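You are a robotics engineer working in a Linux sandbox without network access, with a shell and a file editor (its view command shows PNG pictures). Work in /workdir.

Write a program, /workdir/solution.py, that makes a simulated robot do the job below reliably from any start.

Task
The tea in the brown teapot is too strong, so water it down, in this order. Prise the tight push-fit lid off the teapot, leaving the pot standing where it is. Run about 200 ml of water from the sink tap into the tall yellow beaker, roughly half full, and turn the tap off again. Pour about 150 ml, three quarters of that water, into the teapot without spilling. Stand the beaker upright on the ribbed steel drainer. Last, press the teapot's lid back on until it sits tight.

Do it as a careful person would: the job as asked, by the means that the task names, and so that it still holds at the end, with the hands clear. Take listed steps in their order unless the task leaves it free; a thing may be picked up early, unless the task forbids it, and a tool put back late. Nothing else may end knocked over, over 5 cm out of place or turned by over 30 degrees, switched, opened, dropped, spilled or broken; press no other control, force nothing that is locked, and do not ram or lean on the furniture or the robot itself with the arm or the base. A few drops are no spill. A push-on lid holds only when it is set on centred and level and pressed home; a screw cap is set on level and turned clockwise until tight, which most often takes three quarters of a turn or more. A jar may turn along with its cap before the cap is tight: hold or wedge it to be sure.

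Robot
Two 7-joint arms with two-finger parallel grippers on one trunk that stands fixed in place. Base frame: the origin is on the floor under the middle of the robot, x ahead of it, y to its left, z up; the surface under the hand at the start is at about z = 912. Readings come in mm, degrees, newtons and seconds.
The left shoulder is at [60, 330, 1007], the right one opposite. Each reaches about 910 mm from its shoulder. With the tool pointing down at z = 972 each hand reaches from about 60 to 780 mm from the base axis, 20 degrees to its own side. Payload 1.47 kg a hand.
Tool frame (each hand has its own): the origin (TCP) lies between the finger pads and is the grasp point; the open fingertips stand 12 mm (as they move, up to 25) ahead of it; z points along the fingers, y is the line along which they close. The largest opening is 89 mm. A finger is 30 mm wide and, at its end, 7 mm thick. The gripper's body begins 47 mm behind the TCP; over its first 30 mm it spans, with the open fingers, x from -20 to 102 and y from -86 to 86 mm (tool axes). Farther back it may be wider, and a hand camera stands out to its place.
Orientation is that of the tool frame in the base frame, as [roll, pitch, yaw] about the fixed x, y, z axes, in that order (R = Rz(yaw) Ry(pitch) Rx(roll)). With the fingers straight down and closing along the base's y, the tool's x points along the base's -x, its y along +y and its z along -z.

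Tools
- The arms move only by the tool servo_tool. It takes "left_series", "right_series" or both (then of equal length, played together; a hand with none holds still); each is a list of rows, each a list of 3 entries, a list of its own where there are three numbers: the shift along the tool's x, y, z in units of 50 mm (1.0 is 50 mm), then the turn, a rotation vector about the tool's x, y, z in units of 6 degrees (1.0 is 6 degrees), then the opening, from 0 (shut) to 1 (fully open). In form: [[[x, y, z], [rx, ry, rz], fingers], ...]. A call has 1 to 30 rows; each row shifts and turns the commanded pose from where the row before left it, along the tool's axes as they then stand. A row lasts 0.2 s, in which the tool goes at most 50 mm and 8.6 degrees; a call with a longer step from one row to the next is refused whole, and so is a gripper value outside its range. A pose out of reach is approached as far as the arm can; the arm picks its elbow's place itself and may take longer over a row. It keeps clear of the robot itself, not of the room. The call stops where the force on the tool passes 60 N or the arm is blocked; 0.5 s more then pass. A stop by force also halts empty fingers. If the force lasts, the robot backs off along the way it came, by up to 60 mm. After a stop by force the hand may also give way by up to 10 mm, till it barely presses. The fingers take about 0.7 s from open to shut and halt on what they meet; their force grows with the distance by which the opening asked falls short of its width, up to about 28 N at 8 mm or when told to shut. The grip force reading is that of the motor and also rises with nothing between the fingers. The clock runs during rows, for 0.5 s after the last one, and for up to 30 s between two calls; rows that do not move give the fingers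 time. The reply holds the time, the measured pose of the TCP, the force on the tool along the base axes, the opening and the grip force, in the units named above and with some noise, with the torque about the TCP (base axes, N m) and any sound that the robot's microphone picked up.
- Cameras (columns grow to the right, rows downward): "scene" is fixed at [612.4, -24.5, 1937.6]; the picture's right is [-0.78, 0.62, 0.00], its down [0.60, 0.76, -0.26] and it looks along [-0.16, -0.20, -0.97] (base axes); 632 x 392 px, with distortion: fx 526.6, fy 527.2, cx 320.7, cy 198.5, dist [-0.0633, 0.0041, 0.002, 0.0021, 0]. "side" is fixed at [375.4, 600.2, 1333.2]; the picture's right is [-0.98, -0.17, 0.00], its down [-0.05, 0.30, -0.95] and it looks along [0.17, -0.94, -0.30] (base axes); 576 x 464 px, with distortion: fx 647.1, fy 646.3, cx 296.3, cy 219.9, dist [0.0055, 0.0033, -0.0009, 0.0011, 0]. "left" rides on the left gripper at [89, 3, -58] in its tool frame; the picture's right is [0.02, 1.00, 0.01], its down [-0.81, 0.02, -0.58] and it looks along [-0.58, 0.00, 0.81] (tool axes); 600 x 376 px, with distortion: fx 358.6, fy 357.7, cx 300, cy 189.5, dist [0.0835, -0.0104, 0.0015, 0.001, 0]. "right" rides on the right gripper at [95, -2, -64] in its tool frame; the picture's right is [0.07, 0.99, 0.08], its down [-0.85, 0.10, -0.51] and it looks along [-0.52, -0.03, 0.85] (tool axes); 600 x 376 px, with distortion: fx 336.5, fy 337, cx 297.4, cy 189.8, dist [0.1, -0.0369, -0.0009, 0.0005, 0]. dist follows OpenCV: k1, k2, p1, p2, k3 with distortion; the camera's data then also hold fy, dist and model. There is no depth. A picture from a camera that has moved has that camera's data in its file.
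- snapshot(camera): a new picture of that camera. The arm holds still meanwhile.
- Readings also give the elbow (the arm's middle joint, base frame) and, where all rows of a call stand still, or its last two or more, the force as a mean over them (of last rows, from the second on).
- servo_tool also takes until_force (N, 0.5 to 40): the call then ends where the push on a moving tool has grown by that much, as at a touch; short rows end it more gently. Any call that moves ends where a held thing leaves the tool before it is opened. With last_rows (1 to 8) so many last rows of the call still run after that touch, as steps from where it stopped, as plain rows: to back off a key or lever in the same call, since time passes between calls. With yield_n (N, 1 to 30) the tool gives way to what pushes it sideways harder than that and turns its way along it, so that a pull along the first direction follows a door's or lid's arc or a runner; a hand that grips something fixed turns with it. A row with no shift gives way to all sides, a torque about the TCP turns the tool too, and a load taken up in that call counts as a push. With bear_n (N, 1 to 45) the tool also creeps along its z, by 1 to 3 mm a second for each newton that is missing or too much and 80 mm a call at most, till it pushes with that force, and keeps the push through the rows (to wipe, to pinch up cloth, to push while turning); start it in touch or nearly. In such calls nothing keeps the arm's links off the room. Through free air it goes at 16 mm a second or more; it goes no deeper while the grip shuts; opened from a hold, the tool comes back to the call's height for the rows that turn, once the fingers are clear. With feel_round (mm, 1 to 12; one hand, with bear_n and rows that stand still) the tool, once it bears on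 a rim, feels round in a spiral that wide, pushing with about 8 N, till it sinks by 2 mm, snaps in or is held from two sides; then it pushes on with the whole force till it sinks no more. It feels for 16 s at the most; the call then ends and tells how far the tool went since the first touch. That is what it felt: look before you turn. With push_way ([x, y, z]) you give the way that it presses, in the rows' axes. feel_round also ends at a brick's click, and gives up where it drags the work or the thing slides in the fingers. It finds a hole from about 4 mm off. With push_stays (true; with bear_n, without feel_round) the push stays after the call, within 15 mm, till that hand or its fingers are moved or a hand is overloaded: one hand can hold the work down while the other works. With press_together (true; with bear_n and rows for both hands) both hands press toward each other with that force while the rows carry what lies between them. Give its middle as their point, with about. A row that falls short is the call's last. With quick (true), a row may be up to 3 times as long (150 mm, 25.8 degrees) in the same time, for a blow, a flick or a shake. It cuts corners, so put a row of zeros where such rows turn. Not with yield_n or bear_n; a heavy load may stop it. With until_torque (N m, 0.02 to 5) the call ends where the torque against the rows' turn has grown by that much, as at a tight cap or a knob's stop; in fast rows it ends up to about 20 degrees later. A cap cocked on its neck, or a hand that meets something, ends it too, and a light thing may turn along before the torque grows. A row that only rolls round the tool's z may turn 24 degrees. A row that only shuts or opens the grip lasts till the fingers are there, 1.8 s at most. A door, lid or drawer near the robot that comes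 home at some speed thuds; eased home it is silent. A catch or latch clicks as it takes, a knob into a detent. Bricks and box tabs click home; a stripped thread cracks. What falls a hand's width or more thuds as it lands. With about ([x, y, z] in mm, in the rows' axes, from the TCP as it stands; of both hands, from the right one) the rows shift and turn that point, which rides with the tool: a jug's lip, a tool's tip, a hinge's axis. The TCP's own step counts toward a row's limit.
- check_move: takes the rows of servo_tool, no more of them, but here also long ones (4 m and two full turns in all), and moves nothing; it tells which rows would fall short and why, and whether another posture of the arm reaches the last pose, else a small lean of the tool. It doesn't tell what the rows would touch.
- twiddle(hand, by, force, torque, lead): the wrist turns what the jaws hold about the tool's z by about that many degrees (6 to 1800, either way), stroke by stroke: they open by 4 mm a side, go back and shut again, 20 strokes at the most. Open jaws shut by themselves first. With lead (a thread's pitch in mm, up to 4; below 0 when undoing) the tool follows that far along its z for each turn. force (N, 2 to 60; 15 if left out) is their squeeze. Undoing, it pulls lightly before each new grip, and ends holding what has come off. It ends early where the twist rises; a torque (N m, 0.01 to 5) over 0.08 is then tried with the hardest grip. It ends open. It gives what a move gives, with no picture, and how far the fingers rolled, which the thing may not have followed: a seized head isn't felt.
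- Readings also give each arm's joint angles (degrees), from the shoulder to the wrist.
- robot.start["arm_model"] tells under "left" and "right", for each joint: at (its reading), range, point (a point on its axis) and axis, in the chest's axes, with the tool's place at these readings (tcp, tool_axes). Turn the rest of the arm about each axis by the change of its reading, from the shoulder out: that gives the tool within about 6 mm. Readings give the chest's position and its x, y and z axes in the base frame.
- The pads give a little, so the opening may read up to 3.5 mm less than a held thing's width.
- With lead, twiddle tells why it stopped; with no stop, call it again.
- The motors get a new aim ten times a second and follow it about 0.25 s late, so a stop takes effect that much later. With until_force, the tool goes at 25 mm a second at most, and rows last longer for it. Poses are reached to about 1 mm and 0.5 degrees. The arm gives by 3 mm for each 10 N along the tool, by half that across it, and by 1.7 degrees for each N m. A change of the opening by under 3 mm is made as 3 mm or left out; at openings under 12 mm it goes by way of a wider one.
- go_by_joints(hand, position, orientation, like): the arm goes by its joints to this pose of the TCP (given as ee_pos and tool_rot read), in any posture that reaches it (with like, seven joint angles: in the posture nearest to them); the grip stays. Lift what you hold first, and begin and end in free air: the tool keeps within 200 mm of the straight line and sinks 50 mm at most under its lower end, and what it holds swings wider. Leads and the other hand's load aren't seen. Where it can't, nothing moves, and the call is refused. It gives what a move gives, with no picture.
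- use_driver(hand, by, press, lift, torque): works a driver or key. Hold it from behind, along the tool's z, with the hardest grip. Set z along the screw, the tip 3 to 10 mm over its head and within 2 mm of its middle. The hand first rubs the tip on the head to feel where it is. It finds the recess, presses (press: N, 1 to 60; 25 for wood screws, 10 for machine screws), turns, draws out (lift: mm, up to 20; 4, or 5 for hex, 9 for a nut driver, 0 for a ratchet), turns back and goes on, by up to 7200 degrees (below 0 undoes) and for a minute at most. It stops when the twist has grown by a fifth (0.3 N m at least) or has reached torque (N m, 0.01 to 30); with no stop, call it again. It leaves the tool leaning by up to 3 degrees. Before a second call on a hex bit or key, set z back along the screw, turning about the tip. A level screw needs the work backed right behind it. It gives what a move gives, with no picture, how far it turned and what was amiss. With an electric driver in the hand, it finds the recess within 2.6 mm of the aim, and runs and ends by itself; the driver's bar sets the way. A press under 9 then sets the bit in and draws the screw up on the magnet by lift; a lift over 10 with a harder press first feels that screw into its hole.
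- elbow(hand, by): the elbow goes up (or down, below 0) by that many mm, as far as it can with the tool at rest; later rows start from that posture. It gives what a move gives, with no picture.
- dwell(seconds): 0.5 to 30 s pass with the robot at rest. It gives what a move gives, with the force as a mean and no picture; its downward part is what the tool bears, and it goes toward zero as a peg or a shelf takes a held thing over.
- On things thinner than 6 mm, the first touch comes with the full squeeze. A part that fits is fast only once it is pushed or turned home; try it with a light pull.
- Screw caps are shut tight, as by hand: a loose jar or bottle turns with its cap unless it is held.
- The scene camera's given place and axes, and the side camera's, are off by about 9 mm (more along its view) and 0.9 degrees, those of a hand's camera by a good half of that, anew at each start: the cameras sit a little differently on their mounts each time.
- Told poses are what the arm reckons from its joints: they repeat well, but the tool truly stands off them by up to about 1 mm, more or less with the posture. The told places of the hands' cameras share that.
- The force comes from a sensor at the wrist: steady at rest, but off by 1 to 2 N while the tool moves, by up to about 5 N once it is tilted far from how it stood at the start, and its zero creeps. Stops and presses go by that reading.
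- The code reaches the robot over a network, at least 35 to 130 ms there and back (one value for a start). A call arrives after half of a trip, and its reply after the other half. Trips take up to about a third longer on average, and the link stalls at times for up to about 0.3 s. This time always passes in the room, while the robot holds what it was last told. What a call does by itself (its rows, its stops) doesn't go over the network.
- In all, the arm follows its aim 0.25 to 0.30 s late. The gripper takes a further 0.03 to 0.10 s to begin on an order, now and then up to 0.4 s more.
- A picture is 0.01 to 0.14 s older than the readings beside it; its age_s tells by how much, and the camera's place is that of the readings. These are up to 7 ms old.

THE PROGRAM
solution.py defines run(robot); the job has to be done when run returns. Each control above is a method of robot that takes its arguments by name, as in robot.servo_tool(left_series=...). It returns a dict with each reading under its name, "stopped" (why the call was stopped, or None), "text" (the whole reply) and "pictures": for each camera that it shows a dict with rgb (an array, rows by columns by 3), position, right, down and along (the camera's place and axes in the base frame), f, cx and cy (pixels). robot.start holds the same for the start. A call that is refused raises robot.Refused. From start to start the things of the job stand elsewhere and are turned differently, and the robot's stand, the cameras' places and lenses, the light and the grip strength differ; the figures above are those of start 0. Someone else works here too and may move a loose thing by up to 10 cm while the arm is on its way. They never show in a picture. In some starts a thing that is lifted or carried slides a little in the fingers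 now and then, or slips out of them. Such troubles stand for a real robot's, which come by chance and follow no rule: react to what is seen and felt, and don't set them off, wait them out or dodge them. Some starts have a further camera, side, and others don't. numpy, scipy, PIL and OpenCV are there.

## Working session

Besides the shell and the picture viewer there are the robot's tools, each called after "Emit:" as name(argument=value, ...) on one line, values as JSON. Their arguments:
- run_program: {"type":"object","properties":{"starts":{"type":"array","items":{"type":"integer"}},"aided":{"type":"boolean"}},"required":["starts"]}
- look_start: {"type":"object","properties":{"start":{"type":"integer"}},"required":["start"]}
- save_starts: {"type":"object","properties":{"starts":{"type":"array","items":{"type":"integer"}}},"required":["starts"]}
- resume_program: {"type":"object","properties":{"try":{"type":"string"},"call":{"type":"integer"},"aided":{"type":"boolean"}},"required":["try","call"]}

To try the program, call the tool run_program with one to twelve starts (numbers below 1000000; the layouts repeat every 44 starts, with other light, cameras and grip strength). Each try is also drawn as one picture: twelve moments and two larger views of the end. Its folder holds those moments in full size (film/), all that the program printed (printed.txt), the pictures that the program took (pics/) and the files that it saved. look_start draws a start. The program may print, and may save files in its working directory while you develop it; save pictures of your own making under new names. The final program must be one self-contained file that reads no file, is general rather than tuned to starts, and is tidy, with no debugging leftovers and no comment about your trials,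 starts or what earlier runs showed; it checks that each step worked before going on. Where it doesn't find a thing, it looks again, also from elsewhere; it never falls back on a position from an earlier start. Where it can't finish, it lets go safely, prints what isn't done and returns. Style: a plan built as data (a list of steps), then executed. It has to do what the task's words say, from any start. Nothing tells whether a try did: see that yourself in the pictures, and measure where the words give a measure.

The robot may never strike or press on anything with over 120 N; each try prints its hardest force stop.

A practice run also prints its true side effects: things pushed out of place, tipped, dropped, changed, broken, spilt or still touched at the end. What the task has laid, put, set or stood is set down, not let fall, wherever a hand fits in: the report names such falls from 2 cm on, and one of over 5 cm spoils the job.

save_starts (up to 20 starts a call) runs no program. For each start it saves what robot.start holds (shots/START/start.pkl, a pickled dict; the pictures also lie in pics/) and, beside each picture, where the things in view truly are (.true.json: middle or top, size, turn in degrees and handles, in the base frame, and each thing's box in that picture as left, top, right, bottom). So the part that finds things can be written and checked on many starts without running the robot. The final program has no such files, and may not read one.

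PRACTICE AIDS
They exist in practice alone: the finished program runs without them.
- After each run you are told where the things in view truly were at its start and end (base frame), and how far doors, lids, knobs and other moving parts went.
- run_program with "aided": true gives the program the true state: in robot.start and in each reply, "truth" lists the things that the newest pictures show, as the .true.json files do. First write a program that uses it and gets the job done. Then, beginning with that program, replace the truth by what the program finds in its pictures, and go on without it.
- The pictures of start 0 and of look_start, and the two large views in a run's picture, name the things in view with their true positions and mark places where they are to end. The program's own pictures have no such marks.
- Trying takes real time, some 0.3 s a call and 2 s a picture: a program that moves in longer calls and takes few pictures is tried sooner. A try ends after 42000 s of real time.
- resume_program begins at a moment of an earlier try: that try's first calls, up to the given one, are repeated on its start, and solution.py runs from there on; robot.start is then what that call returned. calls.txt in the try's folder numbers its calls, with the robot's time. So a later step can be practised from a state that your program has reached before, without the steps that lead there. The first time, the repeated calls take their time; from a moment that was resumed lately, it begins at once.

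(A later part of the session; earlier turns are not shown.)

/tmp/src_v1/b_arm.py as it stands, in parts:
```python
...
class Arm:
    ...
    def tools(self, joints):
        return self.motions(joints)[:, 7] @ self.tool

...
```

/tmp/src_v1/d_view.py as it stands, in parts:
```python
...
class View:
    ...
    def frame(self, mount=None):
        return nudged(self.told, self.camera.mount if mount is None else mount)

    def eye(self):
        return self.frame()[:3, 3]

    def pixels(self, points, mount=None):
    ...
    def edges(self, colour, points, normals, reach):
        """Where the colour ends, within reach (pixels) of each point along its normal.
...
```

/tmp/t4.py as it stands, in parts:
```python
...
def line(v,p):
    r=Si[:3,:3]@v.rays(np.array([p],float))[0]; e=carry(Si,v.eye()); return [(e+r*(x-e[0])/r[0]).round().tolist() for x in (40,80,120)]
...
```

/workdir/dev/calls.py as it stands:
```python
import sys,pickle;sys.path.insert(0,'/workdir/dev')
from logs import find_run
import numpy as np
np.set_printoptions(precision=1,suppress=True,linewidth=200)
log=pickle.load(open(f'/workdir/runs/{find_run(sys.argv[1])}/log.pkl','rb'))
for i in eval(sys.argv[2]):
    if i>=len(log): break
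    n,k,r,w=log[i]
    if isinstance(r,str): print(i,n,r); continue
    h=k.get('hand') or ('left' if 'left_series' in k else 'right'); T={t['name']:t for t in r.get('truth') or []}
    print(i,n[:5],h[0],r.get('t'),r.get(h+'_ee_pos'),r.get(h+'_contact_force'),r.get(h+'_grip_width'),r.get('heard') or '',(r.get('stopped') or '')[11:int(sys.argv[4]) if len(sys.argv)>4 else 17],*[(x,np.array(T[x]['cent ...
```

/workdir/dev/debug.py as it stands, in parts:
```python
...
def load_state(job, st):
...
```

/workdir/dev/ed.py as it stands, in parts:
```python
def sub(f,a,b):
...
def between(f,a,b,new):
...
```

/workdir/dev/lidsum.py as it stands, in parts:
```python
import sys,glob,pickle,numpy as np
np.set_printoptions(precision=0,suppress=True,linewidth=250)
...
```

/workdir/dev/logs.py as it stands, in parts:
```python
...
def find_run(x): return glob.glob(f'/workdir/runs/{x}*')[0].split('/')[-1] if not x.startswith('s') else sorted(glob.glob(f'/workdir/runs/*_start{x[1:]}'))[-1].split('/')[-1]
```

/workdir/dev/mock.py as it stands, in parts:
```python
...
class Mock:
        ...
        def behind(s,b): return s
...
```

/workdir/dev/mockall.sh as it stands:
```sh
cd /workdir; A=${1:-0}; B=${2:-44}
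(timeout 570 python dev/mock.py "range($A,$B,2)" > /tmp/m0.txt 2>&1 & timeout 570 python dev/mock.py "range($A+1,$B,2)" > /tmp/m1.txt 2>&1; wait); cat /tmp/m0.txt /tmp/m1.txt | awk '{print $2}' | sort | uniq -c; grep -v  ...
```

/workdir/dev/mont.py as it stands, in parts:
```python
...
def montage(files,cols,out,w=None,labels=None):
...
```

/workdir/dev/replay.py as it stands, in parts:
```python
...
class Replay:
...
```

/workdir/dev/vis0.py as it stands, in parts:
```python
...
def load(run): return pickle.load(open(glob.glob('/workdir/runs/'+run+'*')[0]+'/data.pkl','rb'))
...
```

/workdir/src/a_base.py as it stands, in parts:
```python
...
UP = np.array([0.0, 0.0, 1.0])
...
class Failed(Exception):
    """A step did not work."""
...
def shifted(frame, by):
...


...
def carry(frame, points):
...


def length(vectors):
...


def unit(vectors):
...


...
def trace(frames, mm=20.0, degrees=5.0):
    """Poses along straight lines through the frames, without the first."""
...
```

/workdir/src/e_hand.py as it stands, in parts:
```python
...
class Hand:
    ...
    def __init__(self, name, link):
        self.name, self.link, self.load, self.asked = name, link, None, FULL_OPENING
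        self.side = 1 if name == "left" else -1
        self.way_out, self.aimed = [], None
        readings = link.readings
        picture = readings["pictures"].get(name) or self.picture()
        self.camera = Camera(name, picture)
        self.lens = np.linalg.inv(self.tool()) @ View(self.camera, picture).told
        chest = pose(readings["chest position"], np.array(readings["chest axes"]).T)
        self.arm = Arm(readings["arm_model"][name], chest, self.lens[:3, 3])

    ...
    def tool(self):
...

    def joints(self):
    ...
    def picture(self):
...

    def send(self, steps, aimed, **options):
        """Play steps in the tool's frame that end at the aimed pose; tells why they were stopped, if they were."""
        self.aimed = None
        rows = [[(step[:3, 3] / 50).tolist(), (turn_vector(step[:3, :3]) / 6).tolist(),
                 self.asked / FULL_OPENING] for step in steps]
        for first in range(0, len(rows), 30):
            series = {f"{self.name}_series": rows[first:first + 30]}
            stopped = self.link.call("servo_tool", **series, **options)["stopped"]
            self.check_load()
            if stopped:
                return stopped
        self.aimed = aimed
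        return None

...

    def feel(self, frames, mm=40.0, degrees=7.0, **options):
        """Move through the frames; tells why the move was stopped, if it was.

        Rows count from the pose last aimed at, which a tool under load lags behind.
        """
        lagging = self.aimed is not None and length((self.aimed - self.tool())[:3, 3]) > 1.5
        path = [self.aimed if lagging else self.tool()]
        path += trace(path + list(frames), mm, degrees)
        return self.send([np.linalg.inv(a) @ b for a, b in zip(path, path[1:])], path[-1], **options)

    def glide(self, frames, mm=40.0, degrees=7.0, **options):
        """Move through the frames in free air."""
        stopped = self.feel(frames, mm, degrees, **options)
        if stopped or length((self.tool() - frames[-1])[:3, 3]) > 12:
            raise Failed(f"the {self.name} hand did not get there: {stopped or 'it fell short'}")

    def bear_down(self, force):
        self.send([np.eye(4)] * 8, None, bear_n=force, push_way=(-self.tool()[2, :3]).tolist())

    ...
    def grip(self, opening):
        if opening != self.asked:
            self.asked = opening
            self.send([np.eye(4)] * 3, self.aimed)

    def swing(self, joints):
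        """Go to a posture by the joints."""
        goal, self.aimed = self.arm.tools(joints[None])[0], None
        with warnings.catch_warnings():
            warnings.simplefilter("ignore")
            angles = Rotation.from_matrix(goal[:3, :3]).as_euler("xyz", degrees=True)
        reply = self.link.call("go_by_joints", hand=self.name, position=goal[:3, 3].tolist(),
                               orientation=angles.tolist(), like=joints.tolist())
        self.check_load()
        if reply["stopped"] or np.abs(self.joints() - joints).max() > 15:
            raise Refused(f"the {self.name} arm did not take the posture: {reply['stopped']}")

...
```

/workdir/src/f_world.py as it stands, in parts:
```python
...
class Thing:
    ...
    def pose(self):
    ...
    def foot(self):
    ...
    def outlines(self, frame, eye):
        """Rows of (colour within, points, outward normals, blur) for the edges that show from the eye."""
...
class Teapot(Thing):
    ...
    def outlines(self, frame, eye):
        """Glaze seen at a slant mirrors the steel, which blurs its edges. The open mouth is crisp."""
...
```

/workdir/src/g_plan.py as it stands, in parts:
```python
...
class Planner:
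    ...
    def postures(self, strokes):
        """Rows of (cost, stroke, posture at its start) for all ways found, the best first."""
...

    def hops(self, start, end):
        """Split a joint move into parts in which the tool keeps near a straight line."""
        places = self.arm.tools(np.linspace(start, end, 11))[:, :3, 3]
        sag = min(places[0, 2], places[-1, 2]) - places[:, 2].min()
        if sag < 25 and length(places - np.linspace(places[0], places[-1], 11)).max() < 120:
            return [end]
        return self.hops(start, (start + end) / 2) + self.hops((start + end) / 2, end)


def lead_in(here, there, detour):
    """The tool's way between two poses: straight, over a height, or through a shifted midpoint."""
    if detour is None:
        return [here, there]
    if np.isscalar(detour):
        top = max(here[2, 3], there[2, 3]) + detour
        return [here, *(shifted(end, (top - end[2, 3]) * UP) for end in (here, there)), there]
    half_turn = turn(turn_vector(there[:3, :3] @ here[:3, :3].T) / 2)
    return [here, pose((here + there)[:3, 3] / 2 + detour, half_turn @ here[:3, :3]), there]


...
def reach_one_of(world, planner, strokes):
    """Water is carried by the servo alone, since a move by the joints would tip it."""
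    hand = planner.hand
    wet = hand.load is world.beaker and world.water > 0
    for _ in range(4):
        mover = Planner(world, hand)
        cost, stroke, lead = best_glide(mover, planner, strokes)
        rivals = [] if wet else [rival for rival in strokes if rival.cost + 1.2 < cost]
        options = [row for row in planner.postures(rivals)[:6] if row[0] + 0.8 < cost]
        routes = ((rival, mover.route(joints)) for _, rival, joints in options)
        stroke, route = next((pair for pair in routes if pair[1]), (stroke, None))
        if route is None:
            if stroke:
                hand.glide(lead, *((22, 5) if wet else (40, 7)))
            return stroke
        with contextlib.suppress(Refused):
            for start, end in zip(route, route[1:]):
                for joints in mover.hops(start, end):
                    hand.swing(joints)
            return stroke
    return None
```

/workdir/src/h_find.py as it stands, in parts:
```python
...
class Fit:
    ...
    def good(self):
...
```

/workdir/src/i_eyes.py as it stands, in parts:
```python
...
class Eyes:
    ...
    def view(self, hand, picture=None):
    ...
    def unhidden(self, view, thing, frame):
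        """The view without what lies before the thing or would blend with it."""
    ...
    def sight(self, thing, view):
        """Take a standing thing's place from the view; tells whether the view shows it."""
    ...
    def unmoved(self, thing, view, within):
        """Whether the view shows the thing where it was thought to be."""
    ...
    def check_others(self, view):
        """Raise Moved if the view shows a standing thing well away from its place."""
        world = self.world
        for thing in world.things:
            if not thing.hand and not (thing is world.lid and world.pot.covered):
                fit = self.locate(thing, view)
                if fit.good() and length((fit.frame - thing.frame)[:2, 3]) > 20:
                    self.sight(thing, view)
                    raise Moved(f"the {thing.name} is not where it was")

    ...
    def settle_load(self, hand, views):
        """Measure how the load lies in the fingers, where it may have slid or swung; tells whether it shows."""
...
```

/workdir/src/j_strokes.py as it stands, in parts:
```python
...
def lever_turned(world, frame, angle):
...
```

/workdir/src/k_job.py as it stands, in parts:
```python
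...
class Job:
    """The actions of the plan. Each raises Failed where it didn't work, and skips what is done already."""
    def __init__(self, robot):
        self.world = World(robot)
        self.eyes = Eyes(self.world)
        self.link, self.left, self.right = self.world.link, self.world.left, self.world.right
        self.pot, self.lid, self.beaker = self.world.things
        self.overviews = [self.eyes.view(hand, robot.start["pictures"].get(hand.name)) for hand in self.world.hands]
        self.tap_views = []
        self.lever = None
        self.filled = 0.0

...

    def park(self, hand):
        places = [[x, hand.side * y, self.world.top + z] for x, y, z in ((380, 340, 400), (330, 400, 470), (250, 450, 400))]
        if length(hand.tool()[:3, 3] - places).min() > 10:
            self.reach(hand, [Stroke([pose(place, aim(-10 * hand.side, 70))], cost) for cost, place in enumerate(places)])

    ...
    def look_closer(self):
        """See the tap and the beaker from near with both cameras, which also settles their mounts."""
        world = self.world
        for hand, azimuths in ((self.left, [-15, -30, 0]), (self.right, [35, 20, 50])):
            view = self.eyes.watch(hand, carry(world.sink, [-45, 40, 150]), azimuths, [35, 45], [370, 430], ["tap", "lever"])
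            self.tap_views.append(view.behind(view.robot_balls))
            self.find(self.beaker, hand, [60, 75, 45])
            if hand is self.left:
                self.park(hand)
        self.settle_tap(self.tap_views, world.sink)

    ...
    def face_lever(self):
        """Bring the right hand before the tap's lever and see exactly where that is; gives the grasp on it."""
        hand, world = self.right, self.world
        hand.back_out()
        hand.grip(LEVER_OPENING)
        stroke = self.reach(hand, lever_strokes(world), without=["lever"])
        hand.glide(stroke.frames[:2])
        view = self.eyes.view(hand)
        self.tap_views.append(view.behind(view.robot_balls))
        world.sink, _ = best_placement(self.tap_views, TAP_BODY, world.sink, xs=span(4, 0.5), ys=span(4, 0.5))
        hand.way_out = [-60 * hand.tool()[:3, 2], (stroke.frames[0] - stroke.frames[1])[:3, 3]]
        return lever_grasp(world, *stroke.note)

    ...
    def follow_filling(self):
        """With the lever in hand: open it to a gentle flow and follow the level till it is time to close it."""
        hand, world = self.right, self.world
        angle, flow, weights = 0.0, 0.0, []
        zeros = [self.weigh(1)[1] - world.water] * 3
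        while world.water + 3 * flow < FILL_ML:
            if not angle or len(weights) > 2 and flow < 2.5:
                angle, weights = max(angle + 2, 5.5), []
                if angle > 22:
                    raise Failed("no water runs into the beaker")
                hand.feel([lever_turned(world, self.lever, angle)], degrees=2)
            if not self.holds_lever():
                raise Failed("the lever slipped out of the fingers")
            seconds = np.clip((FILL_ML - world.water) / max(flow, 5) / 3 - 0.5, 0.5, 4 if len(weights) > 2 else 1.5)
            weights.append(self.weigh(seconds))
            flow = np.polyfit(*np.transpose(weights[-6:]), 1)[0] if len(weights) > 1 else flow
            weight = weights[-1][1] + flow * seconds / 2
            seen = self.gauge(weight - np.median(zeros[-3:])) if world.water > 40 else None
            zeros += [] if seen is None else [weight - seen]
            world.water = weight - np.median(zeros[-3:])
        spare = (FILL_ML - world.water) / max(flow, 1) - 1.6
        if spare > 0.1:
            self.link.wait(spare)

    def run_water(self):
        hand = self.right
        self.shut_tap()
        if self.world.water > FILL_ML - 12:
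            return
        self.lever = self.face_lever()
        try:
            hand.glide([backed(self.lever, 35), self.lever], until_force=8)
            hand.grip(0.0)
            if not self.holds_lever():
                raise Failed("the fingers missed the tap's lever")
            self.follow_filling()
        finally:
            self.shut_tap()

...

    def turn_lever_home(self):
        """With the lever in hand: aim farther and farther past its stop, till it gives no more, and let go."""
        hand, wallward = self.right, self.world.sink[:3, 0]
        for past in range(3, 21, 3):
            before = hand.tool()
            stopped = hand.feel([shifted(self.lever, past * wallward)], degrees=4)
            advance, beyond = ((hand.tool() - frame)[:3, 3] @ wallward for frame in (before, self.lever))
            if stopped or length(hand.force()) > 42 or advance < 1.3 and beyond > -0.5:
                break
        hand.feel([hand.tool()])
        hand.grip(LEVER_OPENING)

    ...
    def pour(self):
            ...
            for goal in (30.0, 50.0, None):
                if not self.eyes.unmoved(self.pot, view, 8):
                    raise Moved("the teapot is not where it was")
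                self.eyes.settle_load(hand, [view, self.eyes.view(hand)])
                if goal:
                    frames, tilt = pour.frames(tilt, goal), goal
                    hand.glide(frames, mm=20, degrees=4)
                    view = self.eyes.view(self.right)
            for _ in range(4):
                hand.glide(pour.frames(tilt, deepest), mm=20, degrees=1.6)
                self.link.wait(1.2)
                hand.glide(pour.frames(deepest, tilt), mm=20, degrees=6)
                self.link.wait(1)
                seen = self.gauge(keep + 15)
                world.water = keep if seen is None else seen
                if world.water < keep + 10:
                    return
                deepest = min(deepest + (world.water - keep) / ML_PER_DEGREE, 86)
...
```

Emit:
resume_program(try="030_start19", call=46)

```text
start 19: the program ran to its end; ended at 81 s after 9 calls; force stops 0; side effects: yellow cup is still touched; picture: runs/031_start19/film.png
truly, at the start (base frame, mm): teapot middle [568.0, -136.0, 969.0], turned -79.0 degrees; yellow beaker middle [406.0, -132.0, 970.0], turned -73.0 degrees; teapot lid middle [569.0, -138.0, 1044.0], turned -79.0 degrees; sink tap spout middle [728.0, 92.0, 1161.0], turned to -52.0 degrees (shut 0.0, open 60.0)
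truly, at the end (base frame, mm): teapot middle [568.0, -136.0, 969.0], turned -79.0 degrees; yellow beaker middle [591.0, 215.0, 1117.0], turned -76.0 degrees; sink tap spout middle [728.0, 92.0, 1161.0], turned to -52.0 degrees (shut 0.0, open 60.0); washing up liquid bottle cap middle [796.0, 179.0, 1151.0], turned -43.0 degrees; washing up liquid bottle middle [798.0, 179.0, 1034.0], turned -43.0 degrees; hand wash bottle middle [803.0, 392.0, 1037.0], turned -88.0 degrees; dinner plate middle [593.0, -350.0, 1049.0], turned -88.0 degrees; sink tap lever middle [778.0, -24.0, 982.0], turned to 0.0 degrees (shut 0.0, open 40.0); dinner plate middle [594.0, -390.0, 1039.0], turned -88.0 degrees; teapot lid middle [452.0, -22.0, 925.0], turned -61.0 degrees; steel side plate middle [596.0, -429.0, 1028.0], turned -88.0 degrees; dinner plate middle [597.0, -476.0, 1048.0], turned -88.0 degrees; plug middle [756.0, 517.0, 926.0], turned -113.0 degrees; honey jar lid middle [931.0, -51.0, 1111.0], turned -52.0 degrees; honey jar middle [931.0, -51.0, 1068.0], turned -52.0 degrees
truly, parts that move: sink tap spout turns from 0 (shut) to 60 (open) degrees: -52 at the start, -52 to -52 on the way, -52 at the end; sink tap lever turns from 0 (shut) to 40 (open) degrees: 0 at the start, 0 to 0 on the way, 0 at the end
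1 go_by_joints was refused: it found no way there; nothing moved [ 590.  215. 1133.]
0.5 ok [-16. -26.  49. 133.  79.   6. -60.] [ 528.   67. 1142.]
0.25 ok [-22. -32.  68. 132.  64.  -4. -32.] [ 482.  -25. 1151.]
0.1 ok [-26. -36.  79. 130.  65.  -9. -25.] [ 440.  -88. 1147.]
0.25 ok [-21. -31.  67. 133.  61.  -4. -31.] [ 482.  -24. 1151.]
0.5 ok [-16. -26.  49. 133.  78.   6. -60.] [ 528.   66. 1143.]
0.75 ok [-15. -23.  34. 133.  95.  18. -87.] [ 561.  140. 1132.]
1 ok [ -12.  -19.   17.  133.  109.   30. -113.] [ 591.  216. 1133.]
```

```bash
cd /workdir && cat dev/logs.py dev/t_sight.py dev/pics.py; python dev/pics.py 2 600 s20:45,123
```

```text
import pickle,glob,cv2
def load_log(run):
    log=pickle.load(open(f'/workdir/runs/{run}/log.pkl','rb')); files=sorted(glob.glob(f'/workdir/runs/{run}/pics/*.png'),key=lambda f:int(f.split('/')[-1].split('_')[0]))
    snaps=[r for n,k,r,w in log if n=='snapshot']
    for r,f in zip(snaps,files[-len(snaps):]):
        (c,p),=r['pictures'].items(); assert f.endswith(c+'.png'),(f,c); p['rgb']=cv2.imread(f)[...,::-1].copy()
    for c,p in log[0][2]['pictures'].items():
        f=f'/workdir/runs/{run}/pics/000_{c}.png'
        if f in files: p['rgb']=cv2.imread(f)[...,::-1].copy()
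    return log
def find_run(x): return glob.glob(f'/workdir/runs/{x}*')[0].split('/')[-1] if not x.startswith('s') else sorted(glob.glob(f'/workdir/runs/*_start{x[1:]}'))[-1].split('/')[-1]
# re-run the sightings of a recorded try with the present code
import sys; sys.path.insert(0,'/workdir/dev')
from replay import *
import re as _re
for r in sys.argv[1:]:
    rp=Replay(r); job=Job(rp); sts=pickle.load(open(f'/workdir/runs/{find_run(r)}/states.pkl','rb'))
    for line in open(f'/workdir/runs/{find_run(r)}/trace.txt'):
        m=_re.match(r'  .sight (\d+) teapot (\w+) (\w+)',line)
        if not m or int(m[1])<14: continue
        i=int(m[1]); st=[s for s in sts if s[0]<i][-1]
        if st[2] not in('prise_lid_off',) or i>36: continue
        for t in job.world.things: t.hand=None
        job.left.load=job.right.load=None
        load_state(job,st[3]); job.link.readings.update(rp.old[i][2]); rep=rp.old[i][2]
        h=job.left if m[2]=='left' else job.right
        v=job.eyes.view(h,rep['pictures'][h.name]); fit=job.eyes.locate(job.pot,v); ok=job.eyes.sight(job.pot,v)
        t={t['name']:t for t in rep['truth']}['teapot']; foot=np.array(t['centre'])+2.3*heading(t['yaw'])-61*UP
        print(r,i,m[3],ok,len(fit.points),round(fit.share,2),fit.frame[:3,3]-foot,job.pot.foot()-foot)
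import sys;sys.path.insert(0,'/workdir/dev')
from mont import *; from logs import *
ims,labs=[],[]
for a in sys.argv[3:]:
    r,ii=a.split(':'); log=load_log(find_run(r))
    for i in eval(ii if 'range' in ii else '['+ii+']'):
        if i<len(log) and log[i][0]=='snapshot': ims.append(list(log[i][2]['pictures'].values())[0]['rgb'][...,::-1].copy()); labs.append(f'{r}:{i}')
montage(ims,int(sys.argv[1]),'/tmp/a.png',int(sys.argv[2]),labs)
```

View /tmp/a.png

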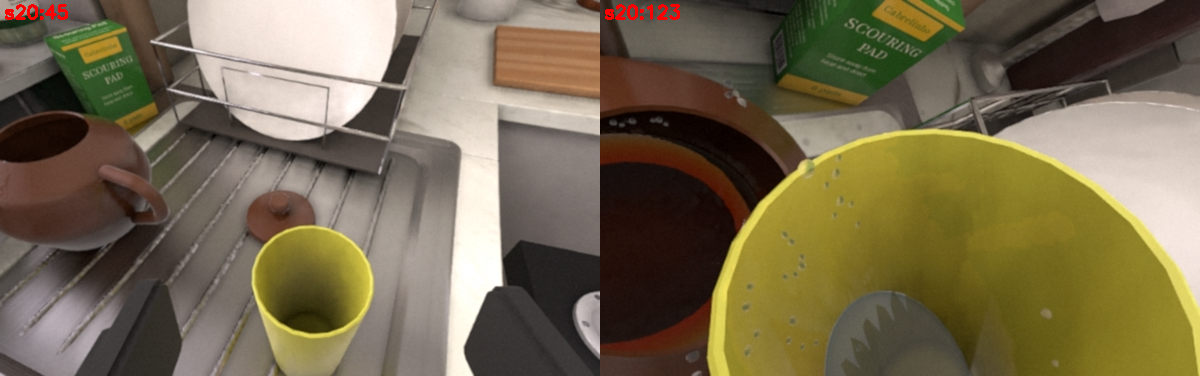

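```bash
cd /workdir && cat > /tmp/e.py <<'EOF'
from ed import *
sub('src/e_hand.py','self.way_out, self.aimed = [], None','self.way_out = []')
sub('src/e_hand.py','        self.aimed = aimed\n','')
sub('src/e_hand.py','''    def send(self, steps, aimed, **options):
        """Play steps in the tool's frame that end at the aimed pose; tells why they were stopped, if they were."""
        self.aimed = None
''','''    def send(self, steps, **options):
        """Play steps given in the tool's frame; tells why they were stopped, if they were."""
''')
between('src/e_hand.py','    def feel(','    def glide','''    def feel(self, frames, mm=40.0, degrees=7.0, start=None, **options):
        """Move through the frames; tells why the move was stopped, if it was."""
        path = [self.tool() if start is None else start]
        path += trace(path + list(frames), mm, degrees)
        return self.send([np.linalg.inv(a) @ b for a, b in zip(path, path[1:])], **options)

''')
sub('src/e_hand.py','self.send([np.eye(4)] * 8, None, bear_n','self.send([np.eye(4)] * 8, bear_n')
sub('src/e_hand.py','self.send([np.eye(4)] * 3, self.aimed)','self.send([np.eye(4)] * 3)')
sub('src/e_hand.py','goal, self.aimed = self.arm.tools(joints[None])[0], None','goal = self.arm.tools(joints[None])[0]')
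sub('src/k_job.py','        self.lever = None\n        self.filled','        self.lever = self.lever_aim = None\n        self.filled')
sub('src/k_job.py','hand.feel([lever_turned(world, self.lever, angle)], degrees=2)','self.move_lever(lever_turned(world, self.lever, angle))')
sub('src/k_job.py','''        hand, world = self.right, self.world
        angle, flow''','''        world = self.world
        angle, flow''')
sub('src/k_job.py','''        self.lever = self.face_lever()
        try:''','''        self.lever = self.lever_aim = self.face_lever()
        try:''')
sub('src/k_job.py','hand.feel([shifted(self.lever, past * wallward)], degrees=4)','self.move_lever(shifted(self.lever, past * wallward))')
sub('src/k_job.py','        hand.feel([hand.tool()])\n','        self.move_lever(hand.tool())\n')
sub('src/k_job.py','''    def turn_lever_home(self):''','''    def move_lever(self, frame):
        """Rows count from the pose last aimed at, which a hand on a stiff lever lags behind."""
        stopped = self.right.feel([frame], degrees=3, start=self.lever_aim)
        self.lever_aim = self.right.tool() if stopped else frame
        return stopped

    def turn_lever_home(self):''')
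sub('src/k_job.py','''    def park(self, hand):
''','''    def park(self, hand):
        if hand.load is self.beaker:
            raise Failed("the beaker is still in the hand")
''')
sub('src/i_eyes.py','''                if fit.good() and length((fit.frame - thing.frame)[:2, 3]) > 20:
                    self.sight(thing, view)
''','''                aside = np.cross(fit.frame[:3, 3] - thing.foot(), unit(thing.foot() - view.eye()))
                if fit.good() and length(aside) > 12 and not self.unmoved(thing, view, 15):
''')
between('src/g_plan.py','    def hops(','\n\ndef lead_in','''    def hops(self, start, end, longest):
        """Split a joint move into short parts in which the tool keeps near a straight line."""
        places = self.arm.tools(np.linspace(start, end, 11))[:, :3, 3]
        sag = min(places[0, 2], places[-1, 2]) - places[:, 2].min()
        bow = length(places - np.linspace(places[0], places[-1], 11)).max()
        if sag < 25 and bow < 120 and np.abs(end - start).max() < longest:
            return [end]
        return self.hops(start, (start + end) / 2, longest) + self.hops((start + end) / 2, end, longest)
''')
sub('src/g_plan.py','    for _ in range(4):\n        mover','    for longest_hop in (60, 30, 15, 0):\n        mover')
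sub('src/g_plan.py','''        rivals = [] if wet else [rival for rival in strokes if rival.cost + 1.2 < cost]
        options = [row for row in planner.postures(rivals)[:6] if row[0] + 0.8 < cost]
''','''        to_beat = 0 if wet or not longest_hop else cost - (1.8 if hand.load else 0.8)
        rivals = [rival for rival in strokes if rival.cost + 0.4 < to_beat]
        options = [row for row in planner.postures(rivals)[:6] if row[0] < to_beat]
''')
sub('src/g_plan.py','mover.hops(start, end)','mover.hops(start, end, longest_hop)')
EOF
PYTHONPATH=dev python /tmp/e.py; bash dev/mockall.sh; python dev/lidsum.py 030 | cut -c1-250; grep -v "touch_pot\|gauge" runs/030_start36/trace.txt | sed -n '/pick_lid_up/,$p' | cut -c1-140
```

```text
     44 ok
start8 pull 4.8 133:14N[0, -1, 0]t2*
start9 pull 2.0 135:14N[1, 0, 0]t0*
start11 pull 22.5 150:14N[0, -1, 0]t1*
start14 pull 0.1 132:14N[1, 0, 0]t1*
start15 pull 3.0 140:14N[-1, 0, 0]t1*
start16 pull 0
start18 pull 6.2 135:14N[-1, 0, 0]t1*
start19 pull 0
start20 pull 9.4
start21 pull 4.9
start22 pull 5.8 135:14N[0, 0, 0]t1*
start36 pull 2.7 161:14N[4, -3, -1]t0 202:14N[8, -3, 4]t7 218:14N[-1, 0, 2]t5 259:14N[2, 1, 3]t5 263:3N[2, 1, 0]t0*
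== 136 pick_lid_up 235.1 water 43
  .sight 142 teapot right True [ 508.7 -302.   916.7] stand 2 (array([ 1. , -0.3,  1.7]), 0)
  .sight 144 lid right True [ 497.2 -104.9  916.2] stand 3 (array([2.2, 0.1, 1.2]), 0)
  .reach 146 right [27.  0.]
  .sight 147 lid right True [ 497.7 -104.8  916. ] stand 3 (array([2.7, 0.2, 1. ]), 0)
  .sight 149 lid right True [ 497.6 -104.9  916. ] stand 3 (array([2.6, 0.1, 1. ]), 0)
== 152 press_lid_on 261.1 water 43
  .reach 153 right [4.]
  .load 154 lid 1 True [ 1.3  0.4 43. ] 179.3 lean 3.0 (array([-0.2, -0.6, -1.5]), 1)
  .sight 156 teapot right True [ 508.  -302.2  916.4] stand 2 (array([ 0.3, -0.4,  1.4]), 0)
  .sight 158 teapot right True [ 507.9 -302.2  916.5] stand 2 (array([ 0.2, -0.4,  1.5]), 0)
press the lid back on: the lid does not sit tight
== 206 pick_lid_up 347.6 water 43
== 206 press_lid_on 347.6 water 43
  .reach 208 right [4.]
  .load 209 lid 1 True [-1.2  0.6 41. ] 172.4 lean 7.4 (array([-0.3, -0.7, -2.1]), 1)
press the lid back on: the lid slid in the fingers
== 209 pick_lid_up 350.5 water 43
== 209 press_lid_on 350.5 water 43
  .reach 210 right [4.]
  .load 211 lid 1 True [-1.3  0.7 41.9] 171.7 lean 1.5 (array([ 0.5, -1. , -2.4]), 6)
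  .sight 213 teapot right True [ 508.1 -302.2  916.4] stand 2 (array([-0.6, -2.4,  1.4]), 0)
  .sight 215 teapot right True [ 508.1 -302.2  916.4] stand 2 (array([-0.6, -2.4,  1.4]), 0)
  # 263 ['press_home'] servo_tool right  snap [-0.2, -0.3, 2.4]
== 265 clear_hands 436.0 water 43
Done.
```

```bash
cd /workdir && python dev/calls.py 030_start36 "[20,151,152,153,155,157,159,160,161,162,163,164,165,167,169,171,173,175,177,199,201,202,203,204,205,206,207,214,216,217,218,219,220,222,258,259,260,261,262,263]" "teapot,teapot lid" | sed 's/teapot//g' | cut -c1-170
```

```text
20 servo r 36.9 [509.4, -299.9, 1109.8] [0.3, 0.1, -0.1] 48.4   ('', [510, -299, 976], 0) (' lid', [507, -299, 1051], 0)
151 servo r 259.5 [497.5, -112.2, 956.0] [0.3, 0.2, 0.2] 24.8   ('', [510, -302, 976], 0) (' lid', [499, -111, 932], 0)
152 servo r 261.1 [498.0, -115.8, 1045.2] [-0.2, 0.4, -0.3] 24.8   ('', [510, -302, 976], 0) (' lid', [500, -116, 1021], 2)
153 servo r 262.5 [497.9, -172.2, 1147.5] [-0.1, -0.1, -0.3] 24.8   ('', [510, -302, 976], 0) (' lid', [499, -172, 1123], 1)
155 servo r 264.0 [507.7, -301.2, 1155.0] [0.1, 0.2, -0.6] 24.8   ('', [510, -302, 976], 0) (' lid', [510, -301, 1131], 1)
157 servo r 265.0 [507.0, -303.3, 1124.5] [0.1, 0.0, -0.5] 24.8   ('', [510, -302, 976], 0) (' lid', [510, -303, 1100], 1)
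159 servo r 267.1 [507.0, -304.4, 1092.6] [0.2, 0.3, -0.5] 24.8   ('', [510, -302, 976], 0) (' lid', [510, -304, 1069], 2)
160 servo r 270.0 [506.9, -305.2, 1074.7] [0.3, 0.0, -0.2] 24.8  row 12 ('', [510, -302, 976], 0) (' lid', [509, -305, 1051], 1)
161 servo r 272.2 [508.2, -304.8, 1073.8] [-1.3, -1.2, 13.7] 24.8   ('', [510, -302, 976], 0) (' lid', [511, -305, 1050], 0)
162 servo r 274.4 [508.6, -304.4, 1073.7] [-1.9, -0.1, 21.3] 24.8   ('', [511, -302, 976], 0) (' lid', [511, -304, 1050], 0)
163 servo r 276.6 [507.8, -305.0, 1074.1] [0.4, 0.6, 2.6] 24.8   ('', [511, -302, 976], 0) (' lid', [510, -305, 1050], 0)
164 servo r 277.6 [505.7, -301.1, 1084.5] [0.1, 0.2, -0.5] 24.8   ('', [511, -302, 976], 0) (' lid', [508, -300, 1061], 2)
165 servo r 279.5 [505.8, -301.4, 1077.0] [0.4, 0.6, 1.4] 24.8  row 7  ('', [510, -300, 976], 0) (' lid', [508, -300, 1053], 2)
167 servo r 282.6 [509.6, -301.9, 1075.4] [0.0, 0.3, 0.3] 24.8  row 8  ('', [510, -300, 976], 0) (' lid', [512, -301, 1051], 2)
169 servo r 285.9 [508.7, -298.4, 1075.2] [0.1, 0.1, 0.5] 24.8  row 8  ('', [510, -300, 976], 0) (' lid', [511, -298, 1051], 2)
171 servo r 289.1 [504.1, -298.7, 1075.0] [0.4, 0.1, 0.5] 24.8  row 8  ('', [510, -300, 976], 0) (' lid', [506, -298, 1051], 2)
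173 servo r 292.3 [502.7, -302.0, 1075.1] [0.2, 0.2, 0.3] 24.8  row 9  ('', [510, -300, 976], 0) (' lid', [505, -301, 1051], 2)
175 servo r 295.6 [504.5, -304.9, 1074.7] [0.2, 0.2, 0.6] 24.8  row 9  ('', [510, -300, 976], 0) (' lid', [507, -304, 1051], 2)
177 servo r 298.9 [507.8, -304.5, 1074.8] [0.0, 0.0, 0.0] 24.8  row 9  ('', [510, -300, 976], 0) (' lid', [510, -304, 1051], 2)
199 servo r 333.6 [512.2, -306.1, 1080.1] [-0.3, 0.3, 0.2] 24.0  row 6  ('', [510, -300, 976], 0) (' lid', [515, -304, 1056], 9)
201 servo r 336.5 [512.1, -305.3, 1080.2] [0.4, 0.0, 0.6] 24.0  row 6  ('', [510, -300, 976], 0) (' lid', [514, -303, 1056], 9)
202 servo r 338.7 [512.5, -304.4, 1079.2] [-0.6, 0.8, 12.4] 24.8   ('', [510, -300, 976], 0) (' lid', [515, -303, 1055], 7)
203 servo r 340.9 [513.5, -303.3, 1072.9] [-3.7, 0.8, 24.5] 24.8   ('', [510, -300, 976], 0) (' lid', [516, -303, 1050], 0)
204 servo r 343.2 [514.2, -303.3, 1072.7] [-5.3, 1.2, 34.4] 24.8   ('', [511, -300, 976], 0) (' lid', [517, -303, 1050], 0)
205 servo r 345.4 [514.3, -303.3, 1072.6] [-5.5, 0.4, 43.6] 24.8   ('', [511, -300, 976], 0) (' lid', [517, -303, 1050], 0)
206 servo r 347.6 [512.4, -304.0, 1072.8] [-1.1, 0.1, 3.9] 24.8   ('', [511, -300, 976], 0) (' lid', [514, -304, 1050], 0)
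207 servo r 349.0 [512.5, -304.5, 1140.5] [0.4, 0.2, -0.5] 24.8   ('', [511, -300, 976], 0) (' lid', [514, -304, 1118], 1)
214 servo r 354.0 [503.1, -302.7, 1115.2] [-0.3, 0.2, -0.9] 24.8   ('', [511, -300, 976], 0) (' lid', [508, -302, 1093], 7)
216 servo r 355.7 [503.3, -302.5, 1083.8] [0.0, 0.5, -0.6] 24.8   ('', [511, -300, 976], 0) (' lid', [508, -302, 1062], 7)
217 servo r 357.5 [503.0, -302.0, 1076.7] [0.3, 0.0, 1.2] 24.8  row 6  ('', [512, -301, 976], 0) (' lid', [508, -301, 1055], 6)
218 servo r 359.8 [503.6, -302.2, 1075.8] [0.4, 0.2, 14.0] 24.8   ('', [512, -301, 976], 0) (' lid', [508, -301, 1053], 5)
219 servo r 362.0 [504.0, -302.2, 1075.7] [-1.5, -0.8, 21.5] 24.8   ('', [512, -301, 976], 0) (' lid', [508, -301, 1053], 5)
220 servo r 364.2 [503.1, -302.2, 1075.7] [0.9, 0.4, 2.5] 24.8   ('', [511, -301, 976], 0) (' lid', [508, -301, 1054], 5)
222 servo r 367.2 [503.1, -302.0, 1076.3] [0.6, 0.0, 1.1] 24.8  row 7  ('', [511, -301, 976], 0) (' lid', [508, -301, 1054], 6)
258 servo r 421.8 [505.7, -302.3, 1076.3] [0.3, 0.1, 0.1] 24.8  row 7  ('', [511, -302, 976], 0) (' lid', [510, -302, 1054], 6)
259 servo r 424.0 [506.0, -302.2, 1076.0] [-0.1, -1.6, 13.5] 24.8   ('', [511, -302, 976], 0) (' lid', [510, -301, 1054], 5)
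260 servo r 426.2 [506.1, -302.1, 1075.9] [-0.8, -1.2, 24.0] 24.8   ('', [511, -302, 976], 0) (' lid', [511, -301, 1053], 5)
261 servo r 428.6 [507.2, -301.8, 1074.1] [-0.9, -0.6, 33.5] 24.8   ('', [511, -302, 976], 0) (' lid', [512, -301, 1051], 2)
262 servo r 430.8 [507.8, -301.5, 1073.4] [-4.3, -0.8, 43.7] 24.8   ('', [511, -302, 976], 0) (' lid', [513, -301, 1050], 0)
263 servo r 433.0 [505.4, -302.1, 1073.8] [-0.2, -0.3, 2.4] 24.8 snap  ('', [511, -302, 976], 0) (' lid', [510, -301, 1051], 0)
```

```bash
cd /workdir && cat dev/replay.py | head -30; cat > dev/t_load.py <<'EOF'
# re-run the lid-in-hand fits of recorded tries
import sys; sys.path.insert(0,'/workdir/dev')
from replay import *
from mont import *
import re as _re
ims,labs=[],[]
for r in sys.argv[1:]:
    r,_,only=r.partition(':')
    rp=Replay(r); job=Job(rp); sts=pickle.load(open(f'/workdir/runs/{find_run(r)}/states.pkl','rb'))
    for line in open(f'/workdir/runs/{find_run(r)}/trace.txt'):
        m=_re.match(r'  .load (\d+) lid',line)
        if not m or only and m[1] not in only.split(','): continue
        i=int(m[1]); st=[s for s in sts if s[0]<i][-1]
        for t in job.world.things: t.hand=None
        job.left.load=job.right.load=None
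        load_state(job,copy.deepcopy(st[3])); job.link.readings.update(rp.old[i][2]); rep=rp.old[i][2]; h=job.right
        t={t['name']:t for t in rep['truth']}.get('teapot lid'); lid=job.lid
        if not t: continue
        err=lambda:f"{carry(lid.pose(),17*UP)-t['centre']} {np.degrees(lid.pose()[:2,2])}"
        e0=err(); v=job.eyes.view(h,rep['pictures'][h.name]); ok=job.eyes.settle_load(h,[v])
        print(r,i,st[2][:5],ok,'true tilt',t.get('tilt'),'prior',e0,'fit',err())
        if only:
            im=cv2.resize(v.picture['rgb'][...,::-1],None,fx=2,fy=2); u=job.eyes.unhidden(v,lid,lid.pose()); _,P,N,_=lid.outlines(lid.pose(),v.eye())[0]
            px,ac,si,fo=u.edges('brown',P,N,5)
            for p,s_,f_ in zip(v.pixels(P),si,fo): cv2.circle(im,tuple((2*p+.5).astype(int)),2,(0,255,0) if f_ else (0,0,255) if s_ else (255,0,0),-1)
            c=(2*v.pixels(lid.foot())).astype(int); ims.append(im[max(c[1]-250,0):c[1]+250,max(c[0]-300,0):c[0]+300]); labs.append(f'{r}:{i}')
if ims: montage(ims,3,'/tmp/a.png',520,labs)
EOF
python dev/t_load.py s36:154,209,211
```

```text
import glob,sys,pickle,os
sys.path.insert(0,'/workdir/dev'); from logs import *
for f in sorted(glob.glob('/workdir/src/*.py'))+['/workdir/dev/debug.py']: exec(compile(open(f).read(),f,'exec'))
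class Replay:
    replay=True
    class Refused(Exception): pass
    def __init__(s, run, n=10**6):
        s.old, s.i = load_log(find_run(run))[:n + 1], 0; s.start = s.old[0][2]
    def __getattr__(s, name):
        def call(**k):
            s.i += 1
            if s.i >= len(s.old): raise SystemExit('replay over')
            if s.old[s.i][0] != name: raise SystemExit(f'diverged at {s.i}: {name} for {s.old[s.i][0]}')
            if isinstance(s.old[s.i][2], str): raise s.Refused(s.old[s.i][2])
            return s.old[s.i][2]
        return call
if __name__=='__main__':
    os.chdir('/tmp'); run(Replay(sys.argv[1]))
s36 154 press False true tilt 1 prior [-222.5 -100.7   98.1] [ 1.1 -0. ] fit [-222.5 -100.7   98.1] [ 1.1 -0. ]
s36 209 press False true tilt 1 prior [-221.1 -101.2   93.8] [-0.7  0.3] fit [-221.1 -101.2   93.8] [-0.7  0.3]
s36 211 press False true tilt 6 prior [-220.7 -102.2   97.6] [-7.5 -0.3] fit [-220.7 -102.2   97.6] [-7.5 -0.3]Traceback (most recent call last):
  File "/workdir/dev/t_load.py", line 27, in <module>
    if ims: montage(ims,3,'/tmp/a.png',520,labs)
            ~~~~~~~^^^^^^^^^^^^^^^^^^^^^^^^^^^^^
  File "/workdir/dev/mont.py", line 6, in montage
    ims=[cv2.resize(i,(W,H),interpolation=cv2.INTER_AREA if W<i.shape[1] else cv2.INTER_CUBIC) for i in ims]
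         ~~~~~~~~~~^^^^^^^^^^^^^^^^^^^^^^^^^^^^^^^^^^^^^^^^^^^^^^^^^^^^^^^^^^^^^^^^^^^^^^^^^^^
cv2.error: OpenCV(4.12.0) /io/opencv/modules/imgproc/src/resize.cpp:4208: error: (-215:Assertion failed) !ssize.empty() in function 'resize'
```

View /tmp/a.png

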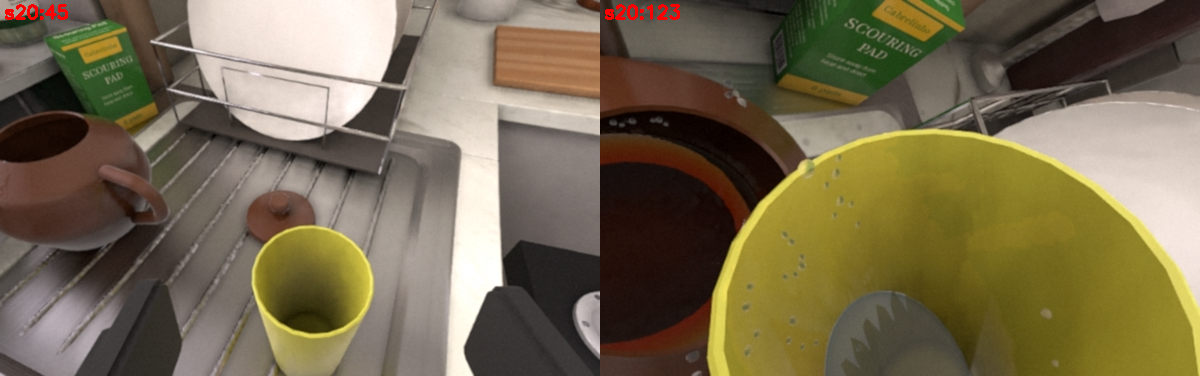

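```bash
cd /workdir && sed -i 's/job.link.readings.update(rp.old\[i\]\[2\]);/[job.link.readings.update(x[2]) for x in rp.old[:i+1] if not isinstance(x[2],str)];/' dev/t_load.py && python dev/t_load.py s36:154,209,211
```

```text
s36 154 press True true tilt 1 prior [2.2 0.2 1.7] [0.5 2. ] fit [-0.2 -0.6 -1.5] [2.3 1.9]
s36 209 press True true tilt 1 prior [ 0.2 -0.6 -3.8] [0.5 0.3] fit [-0.3 -0.7 -2.1] [7.3 1.3]
s36 211 press True true tilt 6 prior [ 0.3 -1.  -1.5] [0.6 0.4] fit [ 0.5 -1.  -2.4] [1.4 0.5]
```

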